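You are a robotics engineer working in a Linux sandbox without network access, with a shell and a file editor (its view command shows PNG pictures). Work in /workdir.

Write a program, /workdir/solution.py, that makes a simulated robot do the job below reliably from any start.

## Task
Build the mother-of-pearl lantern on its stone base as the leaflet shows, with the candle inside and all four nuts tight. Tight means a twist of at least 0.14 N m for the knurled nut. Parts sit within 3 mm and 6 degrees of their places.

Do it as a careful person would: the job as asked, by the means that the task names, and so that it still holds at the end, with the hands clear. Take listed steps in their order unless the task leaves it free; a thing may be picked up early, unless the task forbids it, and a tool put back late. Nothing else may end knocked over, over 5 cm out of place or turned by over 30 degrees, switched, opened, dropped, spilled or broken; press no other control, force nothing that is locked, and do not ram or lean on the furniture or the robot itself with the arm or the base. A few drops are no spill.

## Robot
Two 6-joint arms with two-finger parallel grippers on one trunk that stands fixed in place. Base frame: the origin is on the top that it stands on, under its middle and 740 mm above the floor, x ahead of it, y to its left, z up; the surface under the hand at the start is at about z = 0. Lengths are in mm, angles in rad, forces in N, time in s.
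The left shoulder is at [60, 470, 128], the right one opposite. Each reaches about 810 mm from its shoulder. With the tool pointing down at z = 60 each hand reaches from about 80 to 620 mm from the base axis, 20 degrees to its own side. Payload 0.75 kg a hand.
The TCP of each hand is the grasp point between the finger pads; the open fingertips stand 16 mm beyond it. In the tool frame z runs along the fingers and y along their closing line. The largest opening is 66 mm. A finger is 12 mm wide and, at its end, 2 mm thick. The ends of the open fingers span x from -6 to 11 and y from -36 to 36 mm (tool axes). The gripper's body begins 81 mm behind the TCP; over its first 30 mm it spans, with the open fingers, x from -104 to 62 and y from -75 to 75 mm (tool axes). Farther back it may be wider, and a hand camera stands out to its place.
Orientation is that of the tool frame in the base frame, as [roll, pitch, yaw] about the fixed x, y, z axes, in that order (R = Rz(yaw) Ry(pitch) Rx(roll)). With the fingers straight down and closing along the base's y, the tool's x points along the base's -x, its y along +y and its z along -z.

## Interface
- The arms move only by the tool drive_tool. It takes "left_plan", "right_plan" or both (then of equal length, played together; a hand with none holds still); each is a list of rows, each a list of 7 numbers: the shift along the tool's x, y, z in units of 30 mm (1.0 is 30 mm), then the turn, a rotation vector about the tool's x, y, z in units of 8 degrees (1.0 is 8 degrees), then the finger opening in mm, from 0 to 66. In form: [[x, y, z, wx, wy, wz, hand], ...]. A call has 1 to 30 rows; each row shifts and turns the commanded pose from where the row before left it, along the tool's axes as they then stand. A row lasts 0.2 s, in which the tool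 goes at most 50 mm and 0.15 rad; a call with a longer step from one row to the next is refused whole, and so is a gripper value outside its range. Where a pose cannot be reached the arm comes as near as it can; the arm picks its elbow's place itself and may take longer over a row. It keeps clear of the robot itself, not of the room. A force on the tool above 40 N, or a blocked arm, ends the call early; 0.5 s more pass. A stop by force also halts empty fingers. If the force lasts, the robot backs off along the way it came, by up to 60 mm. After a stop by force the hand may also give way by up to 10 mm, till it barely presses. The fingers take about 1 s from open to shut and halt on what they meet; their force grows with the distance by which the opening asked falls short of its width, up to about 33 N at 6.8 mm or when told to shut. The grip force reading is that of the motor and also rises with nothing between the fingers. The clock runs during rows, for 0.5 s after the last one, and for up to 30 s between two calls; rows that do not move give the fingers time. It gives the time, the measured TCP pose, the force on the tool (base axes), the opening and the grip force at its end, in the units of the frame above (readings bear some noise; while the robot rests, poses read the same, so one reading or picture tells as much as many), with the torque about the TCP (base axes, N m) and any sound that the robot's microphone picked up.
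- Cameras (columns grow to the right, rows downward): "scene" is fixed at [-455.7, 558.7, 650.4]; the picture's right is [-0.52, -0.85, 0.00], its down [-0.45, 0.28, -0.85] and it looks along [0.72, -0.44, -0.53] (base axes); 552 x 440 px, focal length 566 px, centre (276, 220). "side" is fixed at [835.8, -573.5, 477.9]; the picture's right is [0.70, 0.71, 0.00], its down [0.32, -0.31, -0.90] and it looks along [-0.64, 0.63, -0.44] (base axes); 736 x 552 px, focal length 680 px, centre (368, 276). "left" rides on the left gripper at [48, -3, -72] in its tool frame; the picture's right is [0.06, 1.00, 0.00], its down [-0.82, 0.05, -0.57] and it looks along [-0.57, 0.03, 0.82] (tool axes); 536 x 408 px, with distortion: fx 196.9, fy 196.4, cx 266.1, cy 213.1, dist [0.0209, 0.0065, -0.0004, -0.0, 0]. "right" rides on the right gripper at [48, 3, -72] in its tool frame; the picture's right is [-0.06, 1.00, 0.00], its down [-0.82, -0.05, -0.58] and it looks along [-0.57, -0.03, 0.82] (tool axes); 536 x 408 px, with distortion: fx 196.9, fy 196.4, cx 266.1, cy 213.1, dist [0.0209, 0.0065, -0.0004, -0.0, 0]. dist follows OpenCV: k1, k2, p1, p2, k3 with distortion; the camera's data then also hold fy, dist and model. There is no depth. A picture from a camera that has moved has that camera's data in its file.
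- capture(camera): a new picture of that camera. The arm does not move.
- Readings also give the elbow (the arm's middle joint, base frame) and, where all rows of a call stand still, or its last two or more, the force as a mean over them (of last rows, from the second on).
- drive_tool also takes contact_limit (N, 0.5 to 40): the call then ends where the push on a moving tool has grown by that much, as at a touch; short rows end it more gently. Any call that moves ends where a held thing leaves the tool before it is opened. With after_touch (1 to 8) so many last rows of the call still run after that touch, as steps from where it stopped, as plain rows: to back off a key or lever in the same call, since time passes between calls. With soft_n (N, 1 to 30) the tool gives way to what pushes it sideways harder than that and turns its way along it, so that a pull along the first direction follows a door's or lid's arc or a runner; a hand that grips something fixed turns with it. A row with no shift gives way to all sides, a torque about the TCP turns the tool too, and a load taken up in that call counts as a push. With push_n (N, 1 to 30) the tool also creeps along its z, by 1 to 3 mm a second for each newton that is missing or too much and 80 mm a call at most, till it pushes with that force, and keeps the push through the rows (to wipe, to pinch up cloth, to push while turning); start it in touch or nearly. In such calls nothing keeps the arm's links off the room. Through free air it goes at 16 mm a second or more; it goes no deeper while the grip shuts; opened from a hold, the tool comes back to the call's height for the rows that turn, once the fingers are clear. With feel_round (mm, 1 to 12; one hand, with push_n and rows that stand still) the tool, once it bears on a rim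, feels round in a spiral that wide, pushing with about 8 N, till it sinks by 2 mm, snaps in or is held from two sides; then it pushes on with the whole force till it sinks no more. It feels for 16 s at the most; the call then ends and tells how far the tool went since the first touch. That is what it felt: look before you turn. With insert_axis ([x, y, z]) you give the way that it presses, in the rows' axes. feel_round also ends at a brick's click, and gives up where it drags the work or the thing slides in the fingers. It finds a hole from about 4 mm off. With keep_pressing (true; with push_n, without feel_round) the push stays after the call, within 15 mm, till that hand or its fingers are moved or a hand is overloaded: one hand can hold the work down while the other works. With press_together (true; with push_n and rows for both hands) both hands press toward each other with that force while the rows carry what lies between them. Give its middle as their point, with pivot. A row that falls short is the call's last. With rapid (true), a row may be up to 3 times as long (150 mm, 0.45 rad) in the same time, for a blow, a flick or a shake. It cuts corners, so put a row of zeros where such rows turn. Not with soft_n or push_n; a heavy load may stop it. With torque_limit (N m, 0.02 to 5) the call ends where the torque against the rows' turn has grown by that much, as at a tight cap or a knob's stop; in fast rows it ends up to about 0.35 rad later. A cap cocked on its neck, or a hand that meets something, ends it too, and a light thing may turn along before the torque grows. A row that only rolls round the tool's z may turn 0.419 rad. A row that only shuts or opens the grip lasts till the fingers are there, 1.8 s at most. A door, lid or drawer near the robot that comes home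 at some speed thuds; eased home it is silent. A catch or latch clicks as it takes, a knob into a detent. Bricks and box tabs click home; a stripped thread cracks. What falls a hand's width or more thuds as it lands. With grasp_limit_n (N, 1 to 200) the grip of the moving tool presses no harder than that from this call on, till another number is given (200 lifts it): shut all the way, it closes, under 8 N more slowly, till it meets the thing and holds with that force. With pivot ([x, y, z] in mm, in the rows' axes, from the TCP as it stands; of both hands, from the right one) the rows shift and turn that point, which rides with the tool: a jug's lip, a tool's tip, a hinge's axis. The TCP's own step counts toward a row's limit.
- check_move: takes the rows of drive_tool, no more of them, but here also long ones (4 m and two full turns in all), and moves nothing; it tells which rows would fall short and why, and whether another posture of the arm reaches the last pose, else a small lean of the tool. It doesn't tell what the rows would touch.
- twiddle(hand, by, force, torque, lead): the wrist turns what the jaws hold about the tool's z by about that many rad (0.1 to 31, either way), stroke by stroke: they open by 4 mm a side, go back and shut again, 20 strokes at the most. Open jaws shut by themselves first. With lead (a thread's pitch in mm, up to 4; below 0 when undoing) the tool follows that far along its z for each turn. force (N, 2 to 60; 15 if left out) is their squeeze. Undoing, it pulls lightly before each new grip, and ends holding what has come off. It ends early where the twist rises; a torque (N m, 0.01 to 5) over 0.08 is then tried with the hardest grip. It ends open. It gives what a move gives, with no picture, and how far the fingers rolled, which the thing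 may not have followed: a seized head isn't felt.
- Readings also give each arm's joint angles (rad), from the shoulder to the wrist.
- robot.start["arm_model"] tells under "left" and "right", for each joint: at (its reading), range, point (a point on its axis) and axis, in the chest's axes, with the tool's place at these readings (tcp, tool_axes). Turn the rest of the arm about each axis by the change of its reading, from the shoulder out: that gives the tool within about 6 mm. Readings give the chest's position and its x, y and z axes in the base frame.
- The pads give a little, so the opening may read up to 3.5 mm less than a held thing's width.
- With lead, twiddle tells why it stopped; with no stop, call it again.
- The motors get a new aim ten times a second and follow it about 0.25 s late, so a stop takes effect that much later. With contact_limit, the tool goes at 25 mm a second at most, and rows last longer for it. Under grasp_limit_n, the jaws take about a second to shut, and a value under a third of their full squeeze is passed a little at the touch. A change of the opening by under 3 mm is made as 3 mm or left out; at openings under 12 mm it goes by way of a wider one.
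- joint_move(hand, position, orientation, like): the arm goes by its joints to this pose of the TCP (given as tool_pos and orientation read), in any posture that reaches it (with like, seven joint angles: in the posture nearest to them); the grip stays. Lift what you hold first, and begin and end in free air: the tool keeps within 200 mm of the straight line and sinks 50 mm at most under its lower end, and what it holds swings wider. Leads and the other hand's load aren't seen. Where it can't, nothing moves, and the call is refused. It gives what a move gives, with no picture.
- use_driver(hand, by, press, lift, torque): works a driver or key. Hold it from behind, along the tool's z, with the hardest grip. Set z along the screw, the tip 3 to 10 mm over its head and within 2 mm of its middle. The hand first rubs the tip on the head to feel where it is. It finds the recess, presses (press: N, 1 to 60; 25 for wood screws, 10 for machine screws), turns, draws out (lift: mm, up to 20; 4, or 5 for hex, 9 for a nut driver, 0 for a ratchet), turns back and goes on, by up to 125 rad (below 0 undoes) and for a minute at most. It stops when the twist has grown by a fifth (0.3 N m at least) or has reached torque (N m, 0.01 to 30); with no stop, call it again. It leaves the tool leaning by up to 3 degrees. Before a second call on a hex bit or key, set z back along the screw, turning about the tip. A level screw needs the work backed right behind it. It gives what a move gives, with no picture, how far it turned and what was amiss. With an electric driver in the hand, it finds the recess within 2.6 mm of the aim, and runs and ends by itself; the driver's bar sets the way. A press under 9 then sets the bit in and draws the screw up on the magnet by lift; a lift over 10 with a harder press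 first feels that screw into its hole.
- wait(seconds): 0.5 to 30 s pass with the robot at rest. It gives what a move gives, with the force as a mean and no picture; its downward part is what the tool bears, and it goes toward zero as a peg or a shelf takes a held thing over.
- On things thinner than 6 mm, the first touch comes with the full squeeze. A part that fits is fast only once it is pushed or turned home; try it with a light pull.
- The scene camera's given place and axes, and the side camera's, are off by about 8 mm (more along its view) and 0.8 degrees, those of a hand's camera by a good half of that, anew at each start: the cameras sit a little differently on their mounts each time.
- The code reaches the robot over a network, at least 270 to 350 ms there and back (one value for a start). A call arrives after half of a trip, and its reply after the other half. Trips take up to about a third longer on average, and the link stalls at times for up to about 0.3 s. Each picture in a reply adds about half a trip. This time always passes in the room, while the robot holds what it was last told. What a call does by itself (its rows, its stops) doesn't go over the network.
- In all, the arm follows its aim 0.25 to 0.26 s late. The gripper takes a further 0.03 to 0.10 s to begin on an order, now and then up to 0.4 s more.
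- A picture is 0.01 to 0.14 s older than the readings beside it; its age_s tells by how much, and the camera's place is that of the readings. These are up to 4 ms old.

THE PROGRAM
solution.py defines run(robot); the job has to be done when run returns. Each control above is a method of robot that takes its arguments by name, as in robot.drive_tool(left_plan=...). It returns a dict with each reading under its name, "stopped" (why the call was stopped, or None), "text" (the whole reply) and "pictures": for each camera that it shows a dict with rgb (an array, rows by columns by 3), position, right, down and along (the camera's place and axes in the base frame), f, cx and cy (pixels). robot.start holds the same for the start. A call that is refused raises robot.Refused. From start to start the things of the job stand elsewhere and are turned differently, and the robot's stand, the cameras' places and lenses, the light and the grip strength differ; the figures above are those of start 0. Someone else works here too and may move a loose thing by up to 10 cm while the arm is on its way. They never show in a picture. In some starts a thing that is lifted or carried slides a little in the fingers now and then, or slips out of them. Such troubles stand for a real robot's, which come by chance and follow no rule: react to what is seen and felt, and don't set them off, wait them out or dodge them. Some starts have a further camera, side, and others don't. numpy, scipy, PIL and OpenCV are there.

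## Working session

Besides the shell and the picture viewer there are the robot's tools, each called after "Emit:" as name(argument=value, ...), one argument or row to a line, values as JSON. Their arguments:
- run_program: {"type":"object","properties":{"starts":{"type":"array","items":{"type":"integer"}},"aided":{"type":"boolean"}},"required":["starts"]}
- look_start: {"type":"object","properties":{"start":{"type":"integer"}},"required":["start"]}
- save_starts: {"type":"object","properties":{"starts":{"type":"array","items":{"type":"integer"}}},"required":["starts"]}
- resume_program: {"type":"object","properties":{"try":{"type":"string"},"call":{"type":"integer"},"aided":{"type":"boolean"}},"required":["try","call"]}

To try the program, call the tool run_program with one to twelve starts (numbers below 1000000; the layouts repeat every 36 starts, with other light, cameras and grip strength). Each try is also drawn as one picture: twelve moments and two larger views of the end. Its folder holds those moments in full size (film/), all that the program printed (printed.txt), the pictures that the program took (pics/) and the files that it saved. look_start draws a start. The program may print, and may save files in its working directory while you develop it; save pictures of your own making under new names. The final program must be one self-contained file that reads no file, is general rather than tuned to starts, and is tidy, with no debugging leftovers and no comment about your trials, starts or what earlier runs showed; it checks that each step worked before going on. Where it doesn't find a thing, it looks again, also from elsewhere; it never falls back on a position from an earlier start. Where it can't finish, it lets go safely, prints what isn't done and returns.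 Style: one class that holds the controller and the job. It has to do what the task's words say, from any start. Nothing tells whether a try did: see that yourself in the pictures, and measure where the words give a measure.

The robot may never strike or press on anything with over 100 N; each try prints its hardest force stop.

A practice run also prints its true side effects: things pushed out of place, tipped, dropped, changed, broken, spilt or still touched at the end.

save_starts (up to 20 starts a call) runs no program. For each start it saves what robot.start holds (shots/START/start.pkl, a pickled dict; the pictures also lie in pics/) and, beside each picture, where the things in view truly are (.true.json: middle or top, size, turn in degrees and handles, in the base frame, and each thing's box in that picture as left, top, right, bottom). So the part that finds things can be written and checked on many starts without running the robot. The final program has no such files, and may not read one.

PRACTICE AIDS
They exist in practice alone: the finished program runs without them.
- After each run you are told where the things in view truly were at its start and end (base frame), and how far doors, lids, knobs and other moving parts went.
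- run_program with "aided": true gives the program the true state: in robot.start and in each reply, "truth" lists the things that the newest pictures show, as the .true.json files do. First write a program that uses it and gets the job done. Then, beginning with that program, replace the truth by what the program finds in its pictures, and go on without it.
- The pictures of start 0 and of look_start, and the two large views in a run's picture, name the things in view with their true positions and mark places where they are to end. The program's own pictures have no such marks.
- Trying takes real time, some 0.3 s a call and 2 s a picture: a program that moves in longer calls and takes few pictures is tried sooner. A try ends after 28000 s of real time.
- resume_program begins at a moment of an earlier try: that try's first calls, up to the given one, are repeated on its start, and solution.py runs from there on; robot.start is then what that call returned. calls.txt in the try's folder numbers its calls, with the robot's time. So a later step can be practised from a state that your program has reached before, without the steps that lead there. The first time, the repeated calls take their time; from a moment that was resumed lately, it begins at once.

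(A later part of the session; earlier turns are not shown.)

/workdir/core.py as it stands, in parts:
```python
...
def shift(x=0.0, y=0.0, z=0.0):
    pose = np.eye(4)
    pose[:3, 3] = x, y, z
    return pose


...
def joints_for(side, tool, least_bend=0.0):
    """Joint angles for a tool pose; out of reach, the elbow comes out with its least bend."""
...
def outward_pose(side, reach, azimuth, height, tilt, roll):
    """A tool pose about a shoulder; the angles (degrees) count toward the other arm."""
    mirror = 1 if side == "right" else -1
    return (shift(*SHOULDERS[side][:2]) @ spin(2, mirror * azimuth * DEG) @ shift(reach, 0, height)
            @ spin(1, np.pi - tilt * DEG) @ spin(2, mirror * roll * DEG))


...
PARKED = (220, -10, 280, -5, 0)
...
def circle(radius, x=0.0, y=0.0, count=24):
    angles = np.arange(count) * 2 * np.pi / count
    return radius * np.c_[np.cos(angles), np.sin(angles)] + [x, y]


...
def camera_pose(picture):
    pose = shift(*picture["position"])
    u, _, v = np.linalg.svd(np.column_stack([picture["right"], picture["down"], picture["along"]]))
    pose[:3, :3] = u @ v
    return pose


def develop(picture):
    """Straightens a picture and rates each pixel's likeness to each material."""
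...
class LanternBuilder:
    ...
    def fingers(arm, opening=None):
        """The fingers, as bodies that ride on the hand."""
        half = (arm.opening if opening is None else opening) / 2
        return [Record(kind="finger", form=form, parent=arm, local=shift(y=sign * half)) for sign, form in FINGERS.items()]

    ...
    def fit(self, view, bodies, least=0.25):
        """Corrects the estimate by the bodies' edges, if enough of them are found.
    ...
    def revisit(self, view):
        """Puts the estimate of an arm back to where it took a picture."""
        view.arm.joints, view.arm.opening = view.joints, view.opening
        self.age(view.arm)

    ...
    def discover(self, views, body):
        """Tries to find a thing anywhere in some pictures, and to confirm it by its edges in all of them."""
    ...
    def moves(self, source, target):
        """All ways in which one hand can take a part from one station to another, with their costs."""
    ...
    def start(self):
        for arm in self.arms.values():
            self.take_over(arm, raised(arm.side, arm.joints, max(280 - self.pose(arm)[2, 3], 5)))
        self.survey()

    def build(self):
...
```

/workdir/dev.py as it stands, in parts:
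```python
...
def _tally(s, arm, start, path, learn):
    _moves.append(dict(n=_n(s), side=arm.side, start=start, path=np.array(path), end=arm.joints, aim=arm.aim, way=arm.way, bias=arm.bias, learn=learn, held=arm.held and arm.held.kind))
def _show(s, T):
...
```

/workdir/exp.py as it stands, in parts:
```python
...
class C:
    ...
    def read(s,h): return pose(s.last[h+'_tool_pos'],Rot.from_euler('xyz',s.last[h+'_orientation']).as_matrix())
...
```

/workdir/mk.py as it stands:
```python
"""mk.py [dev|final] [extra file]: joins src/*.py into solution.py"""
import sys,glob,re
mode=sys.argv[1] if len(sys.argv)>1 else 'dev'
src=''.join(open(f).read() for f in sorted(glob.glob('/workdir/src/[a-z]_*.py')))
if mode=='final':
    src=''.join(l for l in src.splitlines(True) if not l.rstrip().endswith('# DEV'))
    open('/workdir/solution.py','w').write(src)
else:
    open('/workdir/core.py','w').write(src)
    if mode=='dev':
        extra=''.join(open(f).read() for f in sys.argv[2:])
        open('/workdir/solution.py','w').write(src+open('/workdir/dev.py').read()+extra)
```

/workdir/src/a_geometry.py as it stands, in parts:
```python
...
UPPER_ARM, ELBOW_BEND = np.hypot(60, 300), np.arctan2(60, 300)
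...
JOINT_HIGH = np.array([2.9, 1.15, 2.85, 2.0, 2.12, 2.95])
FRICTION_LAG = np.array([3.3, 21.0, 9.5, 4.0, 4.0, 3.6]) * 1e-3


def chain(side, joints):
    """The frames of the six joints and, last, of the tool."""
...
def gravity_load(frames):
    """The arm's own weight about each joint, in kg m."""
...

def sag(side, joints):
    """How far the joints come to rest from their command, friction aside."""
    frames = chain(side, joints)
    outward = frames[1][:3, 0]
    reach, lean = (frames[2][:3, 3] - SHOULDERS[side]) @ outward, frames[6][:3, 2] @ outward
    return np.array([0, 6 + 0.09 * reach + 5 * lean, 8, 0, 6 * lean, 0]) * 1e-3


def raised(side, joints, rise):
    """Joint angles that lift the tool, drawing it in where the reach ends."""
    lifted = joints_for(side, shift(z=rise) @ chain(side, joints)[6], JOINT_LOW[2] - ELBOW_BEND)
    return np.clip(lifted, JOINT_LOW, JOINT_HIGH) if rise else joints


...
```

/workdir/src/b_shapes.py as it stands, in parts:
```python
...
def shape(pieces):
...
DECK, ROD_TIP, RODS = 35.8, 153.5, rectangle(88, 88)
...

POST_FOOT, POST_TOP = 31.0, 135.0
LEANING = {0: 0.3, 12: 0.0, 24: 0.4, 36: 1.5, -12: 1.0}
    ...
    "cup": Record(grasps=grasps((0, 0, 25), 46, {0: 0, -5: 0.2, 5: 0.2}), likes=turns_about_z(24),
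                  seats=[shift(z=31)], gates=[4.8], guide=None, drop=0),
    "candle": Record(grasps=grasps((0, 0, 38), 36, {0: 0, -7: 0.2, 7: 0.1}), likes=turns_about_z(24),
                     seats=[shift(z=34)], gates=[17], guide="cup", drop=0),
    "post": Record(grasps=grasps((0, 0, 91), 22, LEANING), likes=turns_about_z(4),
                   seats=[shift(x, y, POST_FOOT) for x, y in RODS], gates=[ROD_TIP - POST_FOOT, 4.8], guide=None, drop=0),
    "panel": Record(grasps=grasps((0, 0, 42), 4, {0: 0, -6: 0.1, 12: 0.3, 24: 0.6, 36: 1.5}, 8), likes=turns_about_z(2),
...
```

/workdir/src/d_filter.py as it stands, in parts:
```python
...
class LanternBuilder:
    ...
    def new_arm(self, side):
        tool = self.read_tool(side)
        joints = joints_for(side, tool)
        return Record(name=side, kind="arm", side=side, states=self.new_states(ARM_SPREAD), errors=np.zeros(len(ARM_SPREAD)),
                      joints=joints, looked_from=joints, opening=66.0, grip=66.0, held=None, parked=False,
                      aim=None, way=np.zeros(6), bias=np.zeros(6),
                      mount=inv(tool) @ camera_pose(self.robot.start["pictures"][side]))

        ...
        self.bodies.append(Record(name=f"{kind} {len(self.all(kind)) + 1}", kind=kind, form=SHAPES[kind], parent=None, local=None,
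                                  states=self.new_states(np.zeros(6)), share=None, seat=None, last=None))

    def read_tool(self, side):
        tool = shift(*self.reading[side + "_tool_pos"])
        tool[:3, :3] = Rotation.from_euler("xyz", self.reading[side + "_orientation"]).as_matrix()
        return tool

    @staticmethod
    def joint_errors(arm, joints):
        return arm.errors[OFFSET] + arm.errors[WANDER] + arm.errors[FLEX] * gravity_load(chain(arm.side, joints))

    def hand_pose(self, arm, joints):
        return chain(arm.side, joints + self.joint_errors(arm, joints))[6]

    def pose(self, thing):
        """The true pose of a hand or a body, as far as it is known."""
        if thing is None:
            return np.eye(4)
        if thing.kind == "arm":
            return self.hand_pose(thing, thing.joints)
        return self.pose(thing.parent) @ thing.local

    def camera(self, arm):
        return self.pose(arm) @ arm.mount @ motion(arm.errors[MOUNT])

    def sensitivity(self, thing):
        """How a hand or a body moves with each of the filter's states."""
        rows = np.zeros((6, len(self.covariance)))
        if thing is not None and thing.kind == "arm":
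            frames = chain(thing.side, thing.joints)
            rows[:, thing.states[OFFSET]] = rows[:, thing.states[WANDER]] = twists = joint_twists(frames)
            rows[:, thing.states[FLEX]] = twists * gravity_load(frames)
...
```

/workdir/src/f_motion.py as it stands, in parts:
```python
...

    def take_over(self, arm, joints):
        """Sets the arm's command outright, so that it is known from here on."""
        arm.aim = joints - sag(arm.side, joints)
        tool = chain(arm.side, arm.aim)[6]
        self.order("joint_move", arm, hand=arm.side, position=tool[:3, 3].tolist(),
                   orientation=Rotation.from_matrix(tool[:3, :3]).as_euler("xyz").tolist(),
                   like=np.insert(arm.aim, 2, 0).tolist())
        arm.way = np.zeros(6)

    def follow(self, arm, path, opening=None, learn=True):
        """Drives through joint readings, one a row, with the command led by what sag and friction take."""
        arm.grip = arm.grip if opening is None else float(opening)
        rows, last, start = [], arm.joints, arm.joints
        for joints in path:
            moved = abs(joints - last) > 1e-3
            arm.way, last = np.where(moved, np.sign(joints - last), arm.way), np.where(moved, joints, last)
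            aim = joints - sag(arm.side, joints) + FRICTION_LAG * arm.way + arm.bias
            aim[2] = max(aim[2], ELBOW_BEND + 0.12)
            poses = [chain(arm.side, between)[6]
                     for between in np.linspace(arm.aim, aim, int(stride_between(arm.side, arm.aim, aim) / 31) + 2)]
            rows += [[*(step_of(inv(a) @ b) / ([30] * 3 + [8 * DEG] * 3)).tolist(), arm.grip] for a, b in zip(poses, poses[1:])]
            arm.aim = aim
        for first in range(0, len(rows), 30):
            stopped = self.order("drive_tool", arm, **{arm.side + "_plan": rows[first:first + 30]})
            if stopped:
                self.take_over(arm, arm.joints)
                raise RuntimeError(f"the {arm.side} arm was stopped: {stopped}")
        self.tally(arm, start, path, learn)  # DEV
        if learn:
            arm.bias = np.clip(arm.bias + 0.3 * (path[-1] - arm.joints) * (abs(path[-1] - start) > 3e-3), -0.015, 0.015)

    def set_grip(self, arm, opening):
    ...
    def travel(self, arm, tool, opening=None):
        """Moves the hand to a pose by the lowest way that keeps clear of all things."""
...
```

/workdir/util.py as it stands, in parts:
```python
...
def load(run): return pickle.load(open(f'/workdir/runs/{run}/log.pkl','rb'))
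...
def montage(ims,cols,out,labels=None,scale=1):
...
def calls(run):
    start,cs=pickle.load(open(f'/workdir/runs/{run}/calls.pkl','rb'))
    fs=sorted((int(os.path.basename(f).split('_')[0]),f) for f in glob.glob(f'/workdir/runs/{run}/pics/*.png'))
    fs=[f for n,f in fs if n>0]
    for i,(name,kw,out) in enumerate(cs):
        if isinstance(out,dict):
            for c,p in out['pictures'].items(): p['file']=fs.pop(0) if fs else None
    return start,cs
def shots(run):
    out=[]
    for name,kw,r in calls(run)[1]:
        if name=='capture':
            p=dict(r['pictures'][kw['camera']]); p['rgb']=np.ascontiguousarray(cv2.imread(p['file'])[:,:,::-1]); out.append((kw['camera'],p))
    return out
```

```bash
cd /workdir; cat > lab.py <<'EOF'
import os; os.environ['OPENBLAS_NUM_THREADS']='1'
import sys; sys.path.insert(0,'/workdir')
import types
core=types.ModuleType('core'); sys.modules['core']=core
exec(compile(open('/workdir/core.py').read(),'/workdir/core.py','exec'),core.__dict__); exec(compile(open('/workdir/dev.py').read(),'/workdir/dev.py','exec'),core.__dict__)
from core import *
import time,pickle,glob,json
from util import *
class Lab(LanternBuilder):
    def __init__(s,start): super().__init__(Record(start=start,n0=0,calls=[]))
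    def view(s,side,pic,opening=66):
        arm=s.arms[side]; v=develop(pic); v.arm=arm
        v.joints=joints_for(side,camera_pose(pic)@inv(arm.mount)); v.opening=opening; s.revisit(v); return v
    def keep(s,view): pass
    def checkpoint(s,kind): pass
def overlay(view,scale=2):
    im=cv2.resize(np.clip(view.rgb[:,:,::-1],0,255).astype(np.uint8),None,fx=scale,fy=scale,interpolation=cv2.INTER_CUBIC)
    for places,support,share in getattr(view,'marks',{}).values():
        for (u,v),g in zip(places,support):
            col=(255,0,255) if share<0.25 else (0,255,0) if g>0.3 else (0,200,255) if g>0.1 else (0,0,255)
            cv2.circle(im,(int(((u+.5)*scale-.5)*16),int(((v+.5)*scale-.5)*16)),18,col,-1,cv2.LINE_AA,4)
    return im
def start_of(n): return pickle.load(open(f'/workdir/shots/{n}/start.pkl','rb'))
def truth(n):
    T={}
    for f in glob.glob(f'/workdir/shots/{n%36}/pics/*.true.json'):
        for t in json.load(open(f))['things']: T[(t['name'],*t['centre'])]=t
    return list(T.values())
EOF
cat > tmp/lay.py <<'EOF'
import sys; sys.path[:0]=['/workdir']
from lab import *
out={}
for run in sorted(glob.glob('/workdir/runs/009_*')):
    run=os.path.basename(run); L=Lab(calls(run)[0]); L.note=lambda *a:None; V=[]
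    for c,p in shots(run):
        v=L.view(c,p); L.fit(v,L.fingers(v.arm)); V.append(v)
    for b in L.bodies:
        if b.local is None: L.discover(V,b)
    out[run]={b.name:b.local for b in L.bodies if b.parent is None}
    print(run,[k for k,v in out[run].items() if v is None])
out['009_start29']['cup 1']=shift(203,461); out['009_start15']['nut 4']=shift(205,-475)
pickle.dump(out,open('/workdir/tmp/layouts.pkl','wb'))
EOF
cat > tmp/fake.py <<'EOF'
import sys; sys.path[:0]=['/workdir']
from lab import *
class Fake(Lab):
    def follow(s,arm,path,opening=None,learn=True):
        arm.joints=path[-1]; arm.opening=arm.opening if opening is None else opening; s.rows+=len(path)
    def set_grip(s,arm,o): arm.opening=o or s.width; s.reading={arm.side+'_finger_force':0}
    def look(s,arm):
        for b in s.bodies: b.share=0.7
    def take(s,h): s.width=h.grasp.width; super().take(h)
    def note(s,*a):
        if a[0]=='MOVE':
            s.moves_+=1
            if s.verbose: print(*a[1:])
def sim(lay,verbose):
    L=Fake(start_of(0)); L.verbose=verbose; L.rows=L.moves_=0
    for b in L.bodies:
        if b.name in lay: b.local=lay[b.name]
    for a in L.arms.values(): a.joints=joints_for(a.side,outward_pose(a.side,*PARKED))
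    t=time.time()
    try: L.build(); r='ok'
    except RuntimeError as e: r=str(e)
    return '%s moves %d rows %d %.0fs'%(r,L.moves_,L.rows,time.time()-t)
if __name__=='__main__':
    lays=pickle.load(open('/workdir/tmp/layouts.pkl','rb'))
    for k,lay in lays.items():
        if len(sys.argv)==1 or k.split('start')[1] in sys.argv[1:]: print(k,lay['base 1'][:2,3].round(),sim(lay,len(sys.argv)==2),flush=True)
EOF
python tmp/lay.py 2>&1 | tail -15; python tmp/fake.py 5
```

```text
009_start1 []
009_start10 []
009_start12 []
009_start15 ['nut 4']
009_start18 []
009_start2 []
009_start23 []
009_start29 ['cup 1']
009_start3 []
009_start5 []
009_start7 []
009_start9 []
cup 1 left tilt 0 [292. 364.   0.] seat None q [-0.43 -0.07  2.4  -0.    0.81  0.09] cost 0.0 drop 0 -> [329.  -2.  31.] seat 0 q [-1.05  0.75  0.99 -0.    1.4   0.52] cost 0.9 drop 0 cpu 0
candle 1 left tilt 0 [183. 364.   0.] seat None q [-0.72 -0.43  2.67 -0.    0.89  0.07] cost 0.3 drop 0 -> [329.  -2.  34.] seat 0 q [-1.05  0.74  0.95 -0.    1.45  0.52] cost 0.6 drop 0 cpu 1
post 1 left tilt 12 [190. 264.  12.] seat None q [-1.09 -0.4   2.42  0.12  0.95 -0.56] cost 0.0 drop 0 -> [285.  42.  31.] seat 3 q [-1.05  0.34  1.47 -0.11  1.15  0.56] cost 0.0 drop 0 cpu 2
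post 2 left tilt 12 [160. 219.  12.] seat None q [-1.29 -0.3   2.33  0.16  0.95 -0.78] cost 0.1 drop 0 -> [373.  42.  31.] seat 2 q [-0.89  0.52  1.19 -0.14  1.27  0.71] cost 0.5 drop 0 cpu 3
post 4 right tilt 24 [100. 129.  12.] seat None q [ 1.58  0.68  1.01 -0.26  1.11  0.68] cost 0.1 drop 0 -> [285. -46.  31.] seat 0 q [ 0.99  0.24  1.67  0.29  0.89 -0.72] cost 0.1 drop 0 cpu 3
post 3 right tilt 36 [130. 174.  12.] seat None q [ 1.56  0.76  0.93 -0.41  0.94  0.74] cost 0.1 drop 0 -> [373. -46.  31.] seat 1 q [ 0.78  0.35  1.58  0.6   0.84 -1.12] cost 0.3 drop 0 cpu 3
panel 4 left tilt -6 [409. 267.   5.] seat None q [-0.5   0.35  1.72 -0.06  1.16 -0.49] cost 0.0 drop 0 -> [329.  42.  36.] seat 0 q [-0.97  0.62  1.15 -0.09  1.43 -0.96] cost 3.8 drop 6 cpu 4
panel 3 left tilt 0 [410. 221.   5.] seat None q [-0.62  0.37  1.68  0.    1.09 -0.63] cost 0.0 drop 0 -> [285.  -2.  36.] seat 1 q [-1.13  0.65  1.1  -0.    1.39  0.44] cost 3.9 drop 10 cpu 4
panel 2 left tilt 12 [411. 175.   5.] seat None q [-0.76  0.37  1.69  0.18  0.93 -0.88] cost 0.1 drop 0 -> [373.  -2.  36.] seat 3 q [-0.94  0.69  1.04 -0.13  1.24  0.66] cost 5.0 drop 10 cpu 5
panel 1 left tilt 24 [411. 129.   5.] seat None q [-0.67  0.79  1.   -0.26  1.68  2.47] cost 0.8 drop 0 -> [329. -46.  36.] seat 2 q [-1.22  0.77  0.94  0.41  1.31 -1.3 ] cost 8.7 drop 16 cpu 6
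pane 1 right tilt 12 [ 427. -265.    5.] seat None q [ 0.53  0.22  1.89 -0.07  0.83  0.3 ] cost 0.0 drop 0 -> [285.  -2.  76.] seat 1 q [ 1.09  0.46  1.26  0.1   1.24 -0.51] cost 0.0 drop 0 cpu 8
pane 2 right tilt 12 [ 415. -221.    5.] seat None q [ 0.64  0.26  1.83 -0.1   0.86  0.42] cost 0.0 drop 0 -> [329. -46.  76.] seat 2 q [ 1.08  0.45  1.27 -0.19  1.32  1.11] cost 0.2 drop 0 cpu 8
pane 3 right tilt 12 [ 402. -177.    5.] seat None q [ 0.75  0.31  1.74 -0.12  0.9   0.54] cost 0.0 drop 0 -> [373.  -2.  76.] seat 3 q [ 0.94  0.66  0.93  0.12  1.39 -0.64] cost 0.5 drop 0 cpu 8
pane 4 right tilt 36 [ 390. -133.    5.] seat None q [ 0.95  0.26  1.95 -0.78  0.55  1.27] cost 0.4 drop 0 -> [329.  42.  76.] seat 0 q [ 1.28  0.68  0.99 -0.62  1.32  1.39] cost 0.3 drop 0 cpu 9
frame 1 right tilt 0 [ 354. -460.   14.] seat None q [ 0.14  0.1   2.15 -0.    0.89  0.7 ] cost 0.1 drop 0 -> [329.  -2. 135.] seat 0 q [ 1.12  0.62  0.9   0.    1.62 -0.45] cost 0.0 drop 0 cpu 9
nut 3 right tilt 0 [ 211. -230.    0.] seat None q [ 1.01  0.02  2.31  0.    0.81 -0.04] cost 0.0 drop 0 -> [285. -46. 145.] seat 0 q [ 1.08  0.43  1.17 -0.    1.54  0.04] cost 1.0 drop 0 cpu 10
nut 2 right tilt 0 [ 264. -237.    0.] seat None q [ 0.85  0.09  2.22 -0.    0.83  0.06] cost 0.0 drop 0 -> [373. -46. 145.] seat 1 q [ 0.94  0.65  0.81  0.    1.68 -0.11] cost 1.0 drop 0 cpu 10
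nut 4 right tilt 0 [ 175. -294.    0.] seat None q [ 0.99 -0.2   2.56  0.    0.78 -0.05] cost 0.0 drop 0 -> [180.   0.   0.] seat None q [ 1.32  0.57  1.43 -0.    1.13  0.01] cost 0.0 drop 0 cpu 11
nut 4 left tilt 0 [180.   0.   0.] seat None q [-1.32  0.57  1.43  0.    1.13 -0.01] cost 0.0 drop 0 -> [285.  42. 145.] seat 3 q [-1.09  0.44  1.15  0.    1.54 -0.04] cost 1.0 drop 0 cpu 12
009_start5 [329.  -2.] no hand can bring a nut to its place moves 19 rows 1867 16s
```

Emit:
run_program(
  starts=[0],
)

```text
start 0: the program ran to its end; ended at 248 s after 148 calls; force stops 0; side effects: lantern post0 is still touched; picture: runs/010_start0/film.png
truly, at the start (base frame, mm): candle cup middle [158.0, 177.0, 10.0], turned -43.0 degrees; pillar candle middle [370.0, 475.0, 20.0], turned -20.0 degrees; corner post middle [293.0, 359.0, 64.0], turned -91.0 degrees; corner post middle [292.0, 305.0, 64.0], turned -91.0 degrees; corner post middle [290.0, 251.0, 64.0], turned -91.0 degrees; corner post middle [289.0, 197.0, 64.0], turned -91.0 degrees; carved panel middle [380.0, 304.0, 25.0], turned 0.0 degrees; carved panel middle [380.0, 258.0, 25.0], turned 0.0 degrees; carved panel middle [380.0, 212.0, 25.0], turned 0.0 degrees; carved panel middle [380.0, 166.0, 25.0], turned 0.0 degrees; shell pane middle [379.0, -128.0, 34.0], turned -4.0 degrees; shell pane middle [376.0, -174.0, 34.0], turned -4.0 degrees; shell pane middle [373.0, -220.0, 34.0], turned -4.0 degrees; shell pane middle [370.0, -266.0, 34.0], turned -4.0 degrees; top frame middle [232.0, -315.0, 19.0], turned -79.0 degrees; copper cowl middle [118.0, 323.0, 26.0], turned 162.0 degrees
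truly, at the end (base frame, mm): candle cup middle [331.0, -1.0, 40.0], turned -58.0 degrees; pillar candle middle [332.0, -1.0, 54.0], turned -110.0 degrees; corner post middle [287.0, 43.0, 86.0], turned -179.0 degrees; corner post middle [291.0, 305.0, 64.0], turned -91.0 degrees; corner post middle [290.0, 251.0, 64.0], turned -91.0 degrees; corner post middle [289.0, 197.0, 64.0], turned -91.0 degrees; carved panel middle [380.0, 304.0, 25.0], turned 0.0 degrees; carved panel middle [380.0, 258.0, 25.0], turned 0.0 degrees; carved panel middle [380.0, 212.0, 25.0], turned 0.0 degrees; carved panel middle [380.0, 166.0, 25.0], turned 0.0 degrees; shell pane middle [379.0, -128.0, 34.0], turned -4.0 degrees; shell pane middle [376.0, -174.0, 34.0], turned -4.0 degrees; shell pane middle [373.0, -220.0, 34.0], turned -4.0 degrees; shell pane middle [370.0, -266.0, 34.0], turned -4.0 degrees; top frame middle [232.0, -315.0, 19.0], turned -79.0 degrees; copper cowl middle [118.0, 323.0, 26.0], turned 162.0 degrees
 12.] seat None q [-0.52 -0.35  2.38  0.15  0.93 -0.54] cost 0.0 drop 0 -> [288.  42.  31.] seat 3 q [-1.05  0.35  1.47 -0.1   1.15  0.58] cost 0.0 drop 0 cpu 18
  85 take miss [1.3 1.9 5.4] [-0.8  1.  -0.1] share 0.53
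  87 take miss [-1.4 -1.9 -2.8] [ 0.7 -0.5 -0. ] share 0.57
  89 take miss [2.1 0.1 4.3] [-0.4  0.8  0.3] share 0.57
  90 gripped 21.2 of 22.0 33.0
  92 held (-3.0 0.3 -5.7 | 0.3 -1.4 -0.6) share 0.47
  96   to 126.5: (1.2 -0.4 127.6 | -0.2 -0.1 -0.1) share 0.41
  98   to 126.5: (0.3 0.8 126.9 | 0.1 0.1 -0.0) share 0.42
 100   to 126.5: (1.2 -1.5 126.4 | -0.4 -0.2 -0.5) share 0.42
 102   to 114.5: (0.8 0.6 115.0 | 0.0 -0.3 -0.1) share 0.41
 104   to 8.8: (-1.5 -0.6 6.3 | -0.5 1.1 0.1) share 0.42
 106   to 8.8: (-1.9 -0.1 8.3 | -0.5 1.3 0.1) share 0.41
 108   to 8.8: (-1.9 0.3 8.7 | -0.2 1.2 -0.0) share 0.41
 110   to -3.0: (-1.3 0.3 2.3 | -0.3 1.1 0.3) share 0.43
 112   to 8.8: (-1.3 0.4 5.8 | -0.3 0.8 0.0) share 0.45
 114   to 8.8: (-1.4 0.4 6.1 | -0.3 0.9 0.2) share 0.45
 116   to 8.8: (-1.7 0.2 6.6 | -0.2 1.0 0.1) share 0.43
 118   to -3.0: (-0.5 0.5 3.8 | -0.0 0.5 0.4) share 0.45
 120   to 8.8: (-2.0 0.1 7.5 | -0.2 1.1 0.0) share 0.47
 122   to 8.8: (-2.3 0.1 8.3 | -0.2 1.4 0.2) share 0.46
 124   to 8.8: (-2.4 0.1 8.5 | -0.4 1.5 0.0) share 0.44
 126   to -3.0: (-0.9 0.3 3.5 | 0.0 0.9 0.4) share 0.45
 128   to 8.8: (-1.8 0.1 6.8 | -0.0 1.1 0.2) share 0.47
 130   to 8.8: (-2.1 0.1 7.4 | -0.2 1.1 0.1) share 0.46
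 132   to 8.8: (-2.1 0.1 7.6 | 0.1 1.3 0.2) share 0.46
 134   to -3.0: (0.0 0.5 2.5 | -0.2 0.4 0.2) share 0.47
 136   to 8.8: (-2.2 0.2 7.7 | -0.3 1.9 -0.4) share 0.42
 138   to 8.8: (-0.1 0.4 8.5 | -0.1 0.4 0.3) share 0.46
 140   to -3.0: (-0.6 0.4 2.5 | -0.2 0.9 0.2) share 0.45
 142   to 8.8: (-2.3 0.1 7.6 | -0.2 1.5 0.3) share 0.43
 144   to 8.8: (-2.3 0.1 7.7 | -0.2 2.0 0.2) share 0.39
 146   to 8.8: (-0.4 0.3 8.1 | -0.1 0.6 0.2) share 0.42
 148   to -3.0: (-3.6 0.0 2.4 | -0.4 3.5 0.5) share 0.51
Traceback (most recent call last):
  File "solution.py", line 1259, in run
    main(rec)
    ~~~~^^^^^
  File "solution.py", line 1255, in main
    def main(robot): _run(robot)
                     ~~~~^^^^^^^
  File "solution.py", line 1206, in run
    builder.build()
    ~~~~~~~~~~~~~^^
  File "solution.py", line 1200, in build
    self.leave(move.leave)
    ~~~~~~~~~~^^^^^^^^^^^^
  File "solution.py", line 1172, in leave
    raise RuntimeError(f"the {part.kind} does not go in")
RuntimeError: the post does not go in

calls 148 cpu 23
```

```bash
cd /workdir; head -42 runs/010_start0/printed.txt; cat > ov.py <<'EOF'
"""ov.py run n1 n2 ... [crop=x0,y0,x1,y1] [cols=3] [scale=..]: montage of overlays (or raw pictures with raw=1)"""
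import sys,glob; sys.path.insert(0,'/workdir')
from util import *
run=sys.argv[1]; ns=[a for a in sys.argv[2:] if '=' not in a]; o=dict(a.split('=') for a in sys.argv[2:] if '=' in a)
x0,y0,x1,y1=map(int,o.get('crop','0,0,536,408').split(','))
ims=[]
for n in ns:
    if o.get('raw'): im=cv2.resize(cv2.imread(glob.glob(f'/workdir/runs/{run}/pics/{int(n):03d}_*.png')[0]),None,fx=2,fy=2,interpolation=cv2.INTER_CUBIC)
    else: im=cv2.imread(f'/workdir/runs/{run}/o{int(n):04d}.jpg')
    ims.append(im[2*y0:2*y1,2*x0:2*x1])
cols=int(o.get('cols',min(3,len(ims)))); sc=float(o.get('scale',min(1.5,1500/cols/ims[0].shape[1])))
montage(ims,cols,'/workdir/tmp/a.jpg',ns,sc)
EOF
python ov.py 010_start0 92 96 102 110 134 148 crop=130,0,410,300
```

```text
  36 discover base 1 [332.   1.   0.] worth 0.51 [0.59, 0.64, 0.74, 0.74, 0.79, 0.45, 0.44, 0.57, 0.56, 0.58]
  36 discover leaflet 1 [480.  23.   0.] worth 0.41 [0.54, 0.64, 0.58, 0.63, 0.72, 0.65, 0.7, 0.49, 0.58, 0.49, 0.57]
  36 discover post rack 1 [294. 278.   0.] worth 0.62 [0.69, 0.6, 0.68, 0.68, 0.48, 0.56, 0.52, 0.36, 0.62, 0.52]
  36 discover panel rack 1 [382. 234.   0.] worth 0.74 [0.58, 0.65, 0.75, 0.67, 0.81, 0.76, 0.6, 0.55, 0.62, 0.57, 0.61, 0.66]
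  36 discover pane rack 1 [ 377. -196.    0.] worth 0.62 [0.56, 0.51, 0.5, 0.55, 0.5, 0.58, 0.51, 0.55, 0.49, 0.54, 0.62, 0.52]
  36 discover frame 1 [ 236. -314.   14.] worth 0.55 [0.71, 0.82, 0.76, 0.79, 0.62, 0.67, 0.64]
  36 discover cowl 1 [121. 321.   0.] worth 0.75 [0.81, 0.75, 0.73, 0.6, 0.49]
  36 discover candle 1 [372. 475.   0.] worth 0.77 [0.71, 0.73, 0.75, 0.85, 0.69, 0.66, 0.68]
  36 discover cup 1 [160. 175.   0.] worth 0.79 [0.75, 0.41, 0.42, 0.65, 0.54, 0.53]
  36 discover nut 1 [ 362. -369.    0.] worth 0.57 [0.55, 0.63, 0.66, 0.58, 0.43, 0.55, 0.53]
  36 discover nut 2 [111. -58.   0.] worth 0.55 [0.54, 0.68, 0.66, 0.72, 0.72, 0.63, 0.62, 0.53]
  36 discover nut 3 [202. -94.   0.] worth 0.50 [0.6, 0.59, 0.71, 0.62, 0.42, 0.54]
  36 discover nut 4 [218.   4.   0.] worth 0.38 [0.55, 0.59, 0.57, 0.71, 0.66, 0.56]
  36 MOVE cup 1 left tilt 0 [159. 175.   0.] seat None q [-1.25  0.09  2.21  0.02  0.85  0.08] cost 0.0 drop 0 -> [332.  -1.  31.] seat 0 q [-1.06  0.75  0.99  0.02  1.4   0.54] cost 0.9 drop 0 cpu 14
  41 take miss [-0.5  0.9  0.9] [-0.3  0.2  0.2] share 0.60
  42 gripped 44.9 of 46.0 32.4
  44 held (0.5 0.0 -0.8 | 0.0 -0.6 0.0) share 0.59
  48   to 8.8: (-0.3 -0.1 4.6 | -0.1 0.2 0.1) share 0.56
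  50   to -3.0: (0.7 0.3 -1.0 | 0.0 0.2 -0.2) share 0.57
  53 left (0.6 0.4 -0.9 | -0.0 0.1 -0.1) share 0.65
  53 MOVE candle 1 left tilt 0 [372. 475.   0.] seat None q [0.01 0.06 2.18 0.02 0.9  0.03] cost 0.0 drop 0 -> [333.  -2.  34.] seat 0 q [-1.06  0.75  0.94  0.02  1.45  0.54] cost 0.3 drop 0 cpu 15
  58 take miss [1.2 1.1 2.4] [-0.2  0.5  0. ] share 0.65
  60 take miss [-2.7  0.  -3.6] [ 0.1 -1.   0.2] share 0.67
  62 take miss [ 1.6 -0.3  3. ] [-0.1  0.6  0.1] share 0.67
  63 gripped 34.5 of 36.0 32.8
  65 held (-1.9 0.1 -2.9 | -0.2 -1.6 0.1) share 0.48
  70   to 21.0: (0.9 0.9 22.0 | -0.0 -0.3 -0.1) share 0.32
  72   to 21.0: (0.5 1.5 22.3 | 0.2 -0.2 -0.0) share 0.32
  74   to 21.0: (0.0 1.2 22.9 | 0.0 -0.1 -0.0) share 0.33
  76   to 9.0: (-0.2 1.1 8.2 | 0.1 0.6 0.0) share 0.31
  78   to -2.0: (0.5 1.5 -1.3 | -0.1 -0.0 0.1) share 0.33
  81 left (-0.1 1.3 -1.6 | -0.2 0.2 0.0) share 0.72
  81 MOVE post 4 left tilt 12 [295. 359.  12.] seat None q [-0.52 -0.35  2.38  0.15  0.93 -0.54] cost 0.0 drop 0 -> [288.  42.  31.] seat 3 q [-1.05  0.35  1.47 -0.1   1.15  0.58] cost 0.0 drop 0 cpu 18
  85 take miss [1.3 1.9 5.4] [-0.8  1.  -0.1] share 0.53
  87 take miss [-1.4 -1.9 -2.8] [ 0.7 -0.5 -0. ] share 0.57
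  89 take miss [2.1 0.1 4.3] [-0.4  0.8  0.3] share 0.57
  90 gripped 21.2 of 22.0 33.0
  92 held (-3.0 0.3 -5.7 | 0.3 -1.4 -0.6) share 0.47
  96   to 126.5: (1.2 -0.4 127.6 | -0.2 -0.1 -0.1) share 0.41
  98   to 126.5: (0.3 0.8 126.9 | 0.1 0.1 -0.0) share 0.42
 100   to 126.5: (1.2 -1.5 126.4 | -0.4 -0.2 -0.5) share 0.42
 102   to 114.5: (0.8 0.6 115.0 | 0.0 -0.3 -0.1) share 0.41
```

View /workdir/tmp/a.jpg

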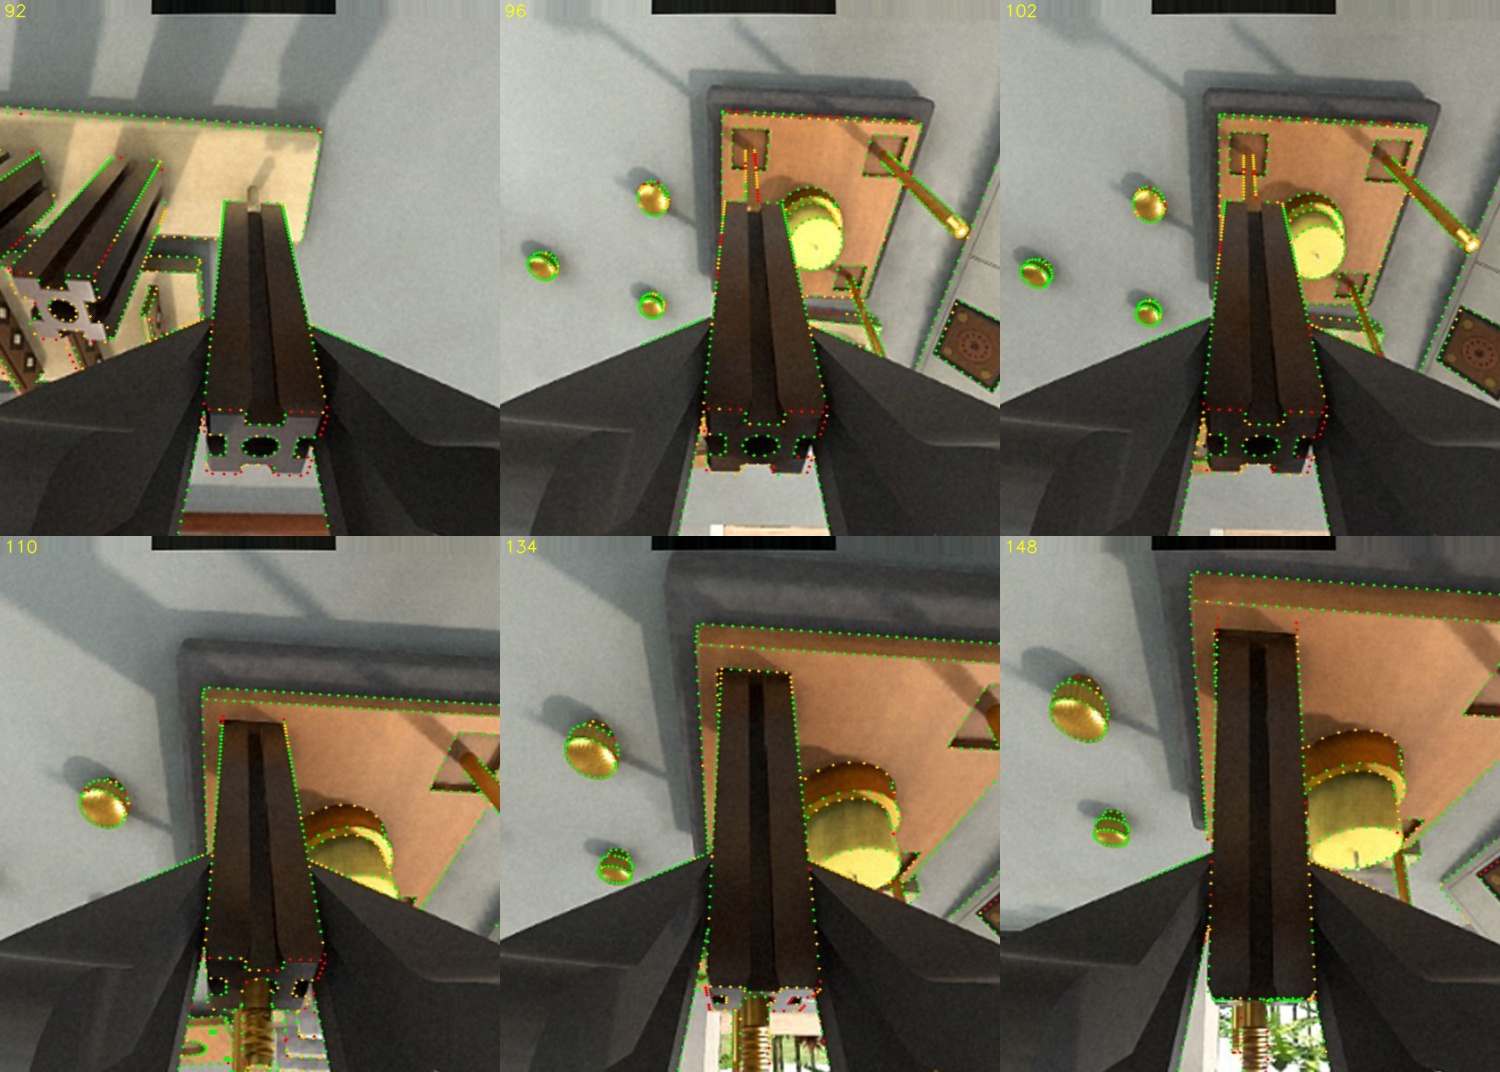

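```bash
cd /workdir; python - <<'EOF'
from lab import *
M=pickle.load(open('runs/010_start0/moves.pkl','rb'))
f=lambda v:' '.join('%4.0f'%x for x in v)
for m in M:
    if m['n']>103: break
    if m['side']!='left' or (m['n']<36): continue
    d=(m['path'][-1]-m['start'])*1e3
    print(m['n'],'%2d'%len(m['path']),'dq',f(d.clip(-999,999)),'|way',' '.join('%2d'%w for w in m['way']),'|aim-end',f((m['aim']-m['end'])*1e3),'|sag',f(sag('left',m['end'])[[1,2,4]]*1e3),'|err',f((m['end']-m['path'][-1])*1e3),'q1 %.2f q2 %.2f'%tuple(m['end'][1:3]))
EOF
```

```text
38 20 dq -999  372  363   21 -837   81 |way -1  1  1  1 -1 -1 |aim-end   -2   -2    3    3   -5   -1 |sag   12    8   -0 |err    0    6   -3    4    2   -2 q1 0.01 q2 2.15
40  7 dq   -4   78   54   -1 -137   -1 |way -1  1  1  1 -1 -1 |aim-end    1   -4    3   -3   -5    3 |sag   14    8   -0 |err   -3    3   -1    9    1   -5 q1 0.09 q2 2.20
43 11 dq   -0  -86  -54   -1  141    1 |way -1 -1 -1  1  1 -1 |aim-end   -1  -33  -13    6    7   -5 |sag   11    8    0 |err    0   -8   -4   -0   -3    3 q1 -0.00 q2 2.15
45 25 dq  196  758 -999    1  479  453 |way  1 -1  1 -1 -1 -1 |aim-end    4  -30   15   -3  -14   -1 |sag   28    8    0 |err    2  -26  -12    0   11   -1 q1 0.73 q2 0.92
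47  5 dq   -5   30   31   -2  -32   -4 |way -1  1  1 -1 -1 -1 |aim-end   -0   -6   -5   -4    3    0 |sag   28    8   -0 |err   -1    1   11    2   -9   -2 q1 0.76 q2 0.96
49  5 dq   -0    3   21    1  -28    1 |way -1  1  1 -1 -1  1 |aim-end    1   -4    5   -3   -7    4 |sag   29    8   -0 |err   -2   -3   -2    0    3    2 q1 0.77 q2 0.97
52  4 dq    0  -11  -36   -0   47    0 |way -1 -1 -1 -1  1  1 |aim-end   -1  -52  -10   -1    1    0 |sag   28    8   -0 |err   -0    4   -6   -1    4    6 q1 0.76 q2 0.93
55 32 dq  999 -781  999   -1 -421 -508 |way  1  1  1  1 -1 -1 |aim-end    3    1    0    2   -2    1 |sag   11    8   -0 |err    3   10    5    4   -3   -3 q1 -0.01 q2 2.13
57  7 dq   -1   70   54   -6 -134    9 |way  1  1  1 -1 -1  1 |aim-end    3   -1    2   -8   -5    6 |sag   13    8   -0 |err    2    6    1    5    1    1 q1 0.07 q2 2.18
59  2 dq   -1   -7   -2   -4   -0    1 |way -1 -1 -1 -1 -1  1 |aim-end   -3  -29  -13   -1   -1   -0 |sag   13    8    0 |err    2  -10   -3   -3   -3    7 q1 0.05 q2 2.18
61  2 dq   -1   10    2    2    6   -6 |way -1  1  1  1  1 -1 |aim-end    0   -1    2    2    2    2 |sag   13    8   -0 |err   -2    7    1    3    1   -2 q1 0.07 q2 2.19
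64 12 dq    0  -80  -59   -0  140    0 |way -1 -1 -1  1  1 -1 |aim-end   -0  -31  -13    4    6   -2 |sag   11    8   -0 |err   -2   -5   -2    1   -3    2 q1 -0.02 q2 2.12
67 26 dq -999  774 -999    8  536  496 |way -1  1  1 -1 -1 -1 |aim-end   -0  -10    2   -6   -2   -1 |sag   28    8   -0 |err   -1    1    2    2   -2    1 q1 0.76 q2 0.84
69  2 dq   -2   -2   25    4  -23   -5 |way -1 -1  1  1 -1 -1 |aim-end   -1  -50    3    4   -1   -5 |sag   28    8   -0 |err   -0   -2    0   -0   -2    5 q1 0.76 q2 0.86
71  2 dq   -2   -2    7    3   -1   -4 |way -1 -1  1  1 -1 -1 |aim-end   -2  -51    5    4   -3   -5 |sag   28    8   -0 |err    0   -1   -2    0    0    3 q1 0.76 q2 0.86
73  2 dq   -2    0    5   -0    0   -2 |way -1 -1  1  1 -1 -1 |aim-end   -2  -47    2    4   -3   -5 |sag   28    8   -0 |err    1   -4    2    0    1    2 q1 0.76 q2 0.86
75  8 dq   -2    3   42    0  -43   -3 |way -1  1  1  1 -1 -1 |aim-end   -1   -9    1    2   -1   -2 |sag   28    8   -0 |err   -1   -0    3    2   -1   -1 q1 0.76 q2 0.90
77  3 dq    1   -7   47   -7  -49    1 |way  1 -1  1 -1 -1  1 |aim-end    5  -54   11   -4  -10    5 |sag   28    8   -0 |err    1    2   -7   -0    8   -1 q1 0.76 q2 0.93
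80  6 dq    0  -11  -77   -0   88    1 |way  1 -1 -1 -1  1  1 |aim-end    3  -50  -10   -1    3    1 |sag   28    8   -0 |err    2   -1   -6   -3    2    4 q1 0.75 q2 0.85
82 21 dq  531 -999  999  107 -480 -999 |way  1 -1  1  1 -1 -1 |aim-end   10  -23    4    0   -7    0 |sag    1    8    1 |err   -5   -1    1    4    3   -3 q1 -0.41 q2 2.28
84  7 dq   -1   58   92    6 -152  -16 |way  1  1  1  1 -1 -1 |aim-end    5   -2    5   -3   -8    5 |sag    3    8    1 |err    2   19   -0    6    3   -7 q1 -0.33 q2 2.38
86  2 dq   -4  -20   -1   -5   -0    4 |way -1 -1 -1 -1 -1  1 |aim-end    1  -21  -12    0   -6    1 |sag    3    8    1 |err   -1  -10   -3   -7   -0    7 q1 -0.36 q2 2.38
88  2 dq   -0    9    3    8    3   -5 |way -1  1  1  1  1 -1 |aim-end    2    0    2    2    3   -3 |sag    3    8    1 |err   -2   13    2    1   -1    1 q1 -0.34 q2 2.38
91 11 dq   -0  -60  -96  -12  154   23 |way -1 -1 -1 -1  1  1 |aim-end    6  -22  -14   -6    2    9 |sag    1    8    1 |err   -6   -9   -0    1    0   -4 q1 -0.41 q2 2.29
93 20 dq -517  745 -999 -205  510  999 |way -1  1 -1 -1  1  1 |aim-end    1   -7   -7   -9    0    8 |sag   21    8    1 |err   -1    1   -7    3    2   -2 q1 0.34 q2 1.04
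95  3 dq   -1  -10   48   -1  -34    6 |way -1 -1  1 -1 -1  1 |aim-end    2  -46    9   -3   -9    3 |sag   21    8    1 |err   -1   -2   -2   -4    2    4 q1 0.33 q2 1.08
97  2 dq   -0   -5   11    4   -7   -1 |way -1 -1  1  1 -1  1 |aim-end    2  -48   13   -1  -14    5 |sag   21    8    1 |err   -2    1   -5    3    6    1 q1 0.33 q2 1.08
99  2 dq    0   -4    8   -2   -4    0 |way -1 -1  1 -1 -1  1 |aim-end    1  -48   10    1  -12   -1 |sag   21    8    1 |err   -1    0   -1   -8    3    7 q1 0.33 q2 1.09
101  7 dq   -1   -8   51    9  -44   -4 |way -1 -1  1  1 -1 -1 |aim-end    1  -45    9    2   -9   -4 |sag   21    8    1 |err   -1   -2    1   -1   -1    3 q1 0.32 q2 1.14
103 17 dq   -2   24  319   -5 -336   30 |way -1  1  1 -1 -1  1 |aim-end   -0   -8    6   -3   -9    5 |sag   21    8    1 |err    1    2    3   -4   -1    1 q1 0.35 q2 1.46
```

```bash
cd /workdir; python - <<'EOF'
s=open('src/a_geometry.py').read()
s=s.replace("FRICTION_LAG = np.array([3.3, 21.0, 9.5, 4.0, 4.0, 3.6]) * 1e-3\n",'''
# How far a joint's command has to lead it: a constant, a part per kg m of load, and the same two toward its travel.
LEADS = np.array([[0, 0, 2.5, 0], [-4.8, -24.6, 7.8, 13.9], [-4, 0, 8, 0], [0, 0, 3.5, 0], [0, -60, 3.5, 0], [0, 0, 2.5, 0]]) * 1e-3
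LEAD_SPREAD = np.diag([3e-3, 4e-3, 2e-3, 3e-3])
''')
a=s.index("def sag(side"); b=s.index("def raised(")
s=s[:a]+'''def lead_terms(side, joints, way):
    load = gravity_load(chain(side, joints))
    return np.c_[np.ones(6), load, way, way * abs(load)]


'''+s[b:]
open('src/a_geometry.py','w').write(s)
s=open('src/d_filter.py').read()
s=s.replace("aim=None, way=np.zeros(6), bias=np.zeros(6),","aim=None, way=np.zeros(6), leads=LEADS.copy(), lead_doubt=np.array([LEAD_SPREAD ** 2] * 6),")
open('src/d_filter.py','w').write(s)
s=open('src/f_motion.py').read()
s=s.replace('''        arm.aim = joints - sag(arm.side, joints)
''','''        arm.way = np.zeros(6)
        arm.aim = self.command_for(arm, joints)
''').replace('''like=np.insert(arm.aim, 2, 0).tolist())
        arm.way = np.zeros(6)
''','''like=np.insert(arm.aim, 2, 0).tolist())
''')
s=s.replace('''    def take_over(''','''    @staticmethod
    def command_for(arm, joints):
        aim = joints + (arm.leads * lead_terms(arm.side, joints, arm.way)).sum(1)
        aim[2] = max(aim[2], ELBOW_BEND + 0.12)
        return aim

    @staticmethod
    def learn_leads(arm, travelled):
        """Learns sag and friction from where the joints came to rest, of those that travelled one way at the end."""
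        terms = lead_terms(arm.side, arm.joints, arm.way)
        for j in np.flatnonzero(travelled):
            doubt = arm.lead_doubt[j] + np.diag([0.5e-3, 0, 0.4e-3, 0]) ** 2
            gain = doubt @ terms[j] / (terms[j] @ doubt @ terms[j] + 2.5e-3 ** 2)
            arm.leads[j] += gain * np.clip(arm.aim[j] - arm.joints[j] - arm.leads[j] @ terms[j], -8e-3, 8e-3)
            arm.lead_doubt[j] = doubt - np.outer(gain, terms[j] @ doubt)

    def take_over(''')
s=s.replace('''            aim = joints - sag(arm.side, joints) + FRICTION_LAG * arm.way + arm.bias
            aim[2] = max(aim[2], ELBOW_BEND + 0.12)
''','''            aim = self.command_for(arm, joints)
''')
s=s.replace('''            arm.bias = np.clip(arm.bias + 0.3 * (path[-1] - arm.joints) * (abs(path[-1] - start) > 3e-3), -0.015, 0.015)
''','''            self.learn_leads(arm, (arm.joints - ([start] * 5 + list(path))[-6]) * arm.way > 3e-3)
''')
open('src/f_motion.py','w').write(s)
s=open('src/b_shapes.py').read()
s=s.replace("POST_FOOT, POST_TOP = 31.0, 135.0","POST_FOOT, POST_TOP = 33.7, 137.7").replace("seats=[shift(z=31)], gates=[4.8]","seats=[shift(z=30)], gates=[5.8]").replace("gates=[17]","gates=[16]").replace("gates=[ROD_TIP - POST_FOOT, 4.8]","gates=[ROD_TIP - POST_FOOT]")
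open('src/b_shapes.py','w').write(s)
s=open('dev.py').read()
s=s.replace("bias=arm.bias,","leads=arm.leads.copy(),")
open('dev.py','w').write(s)
EOF
python mk.py dev; python -c "import solution"
```

```text
(no output)
```

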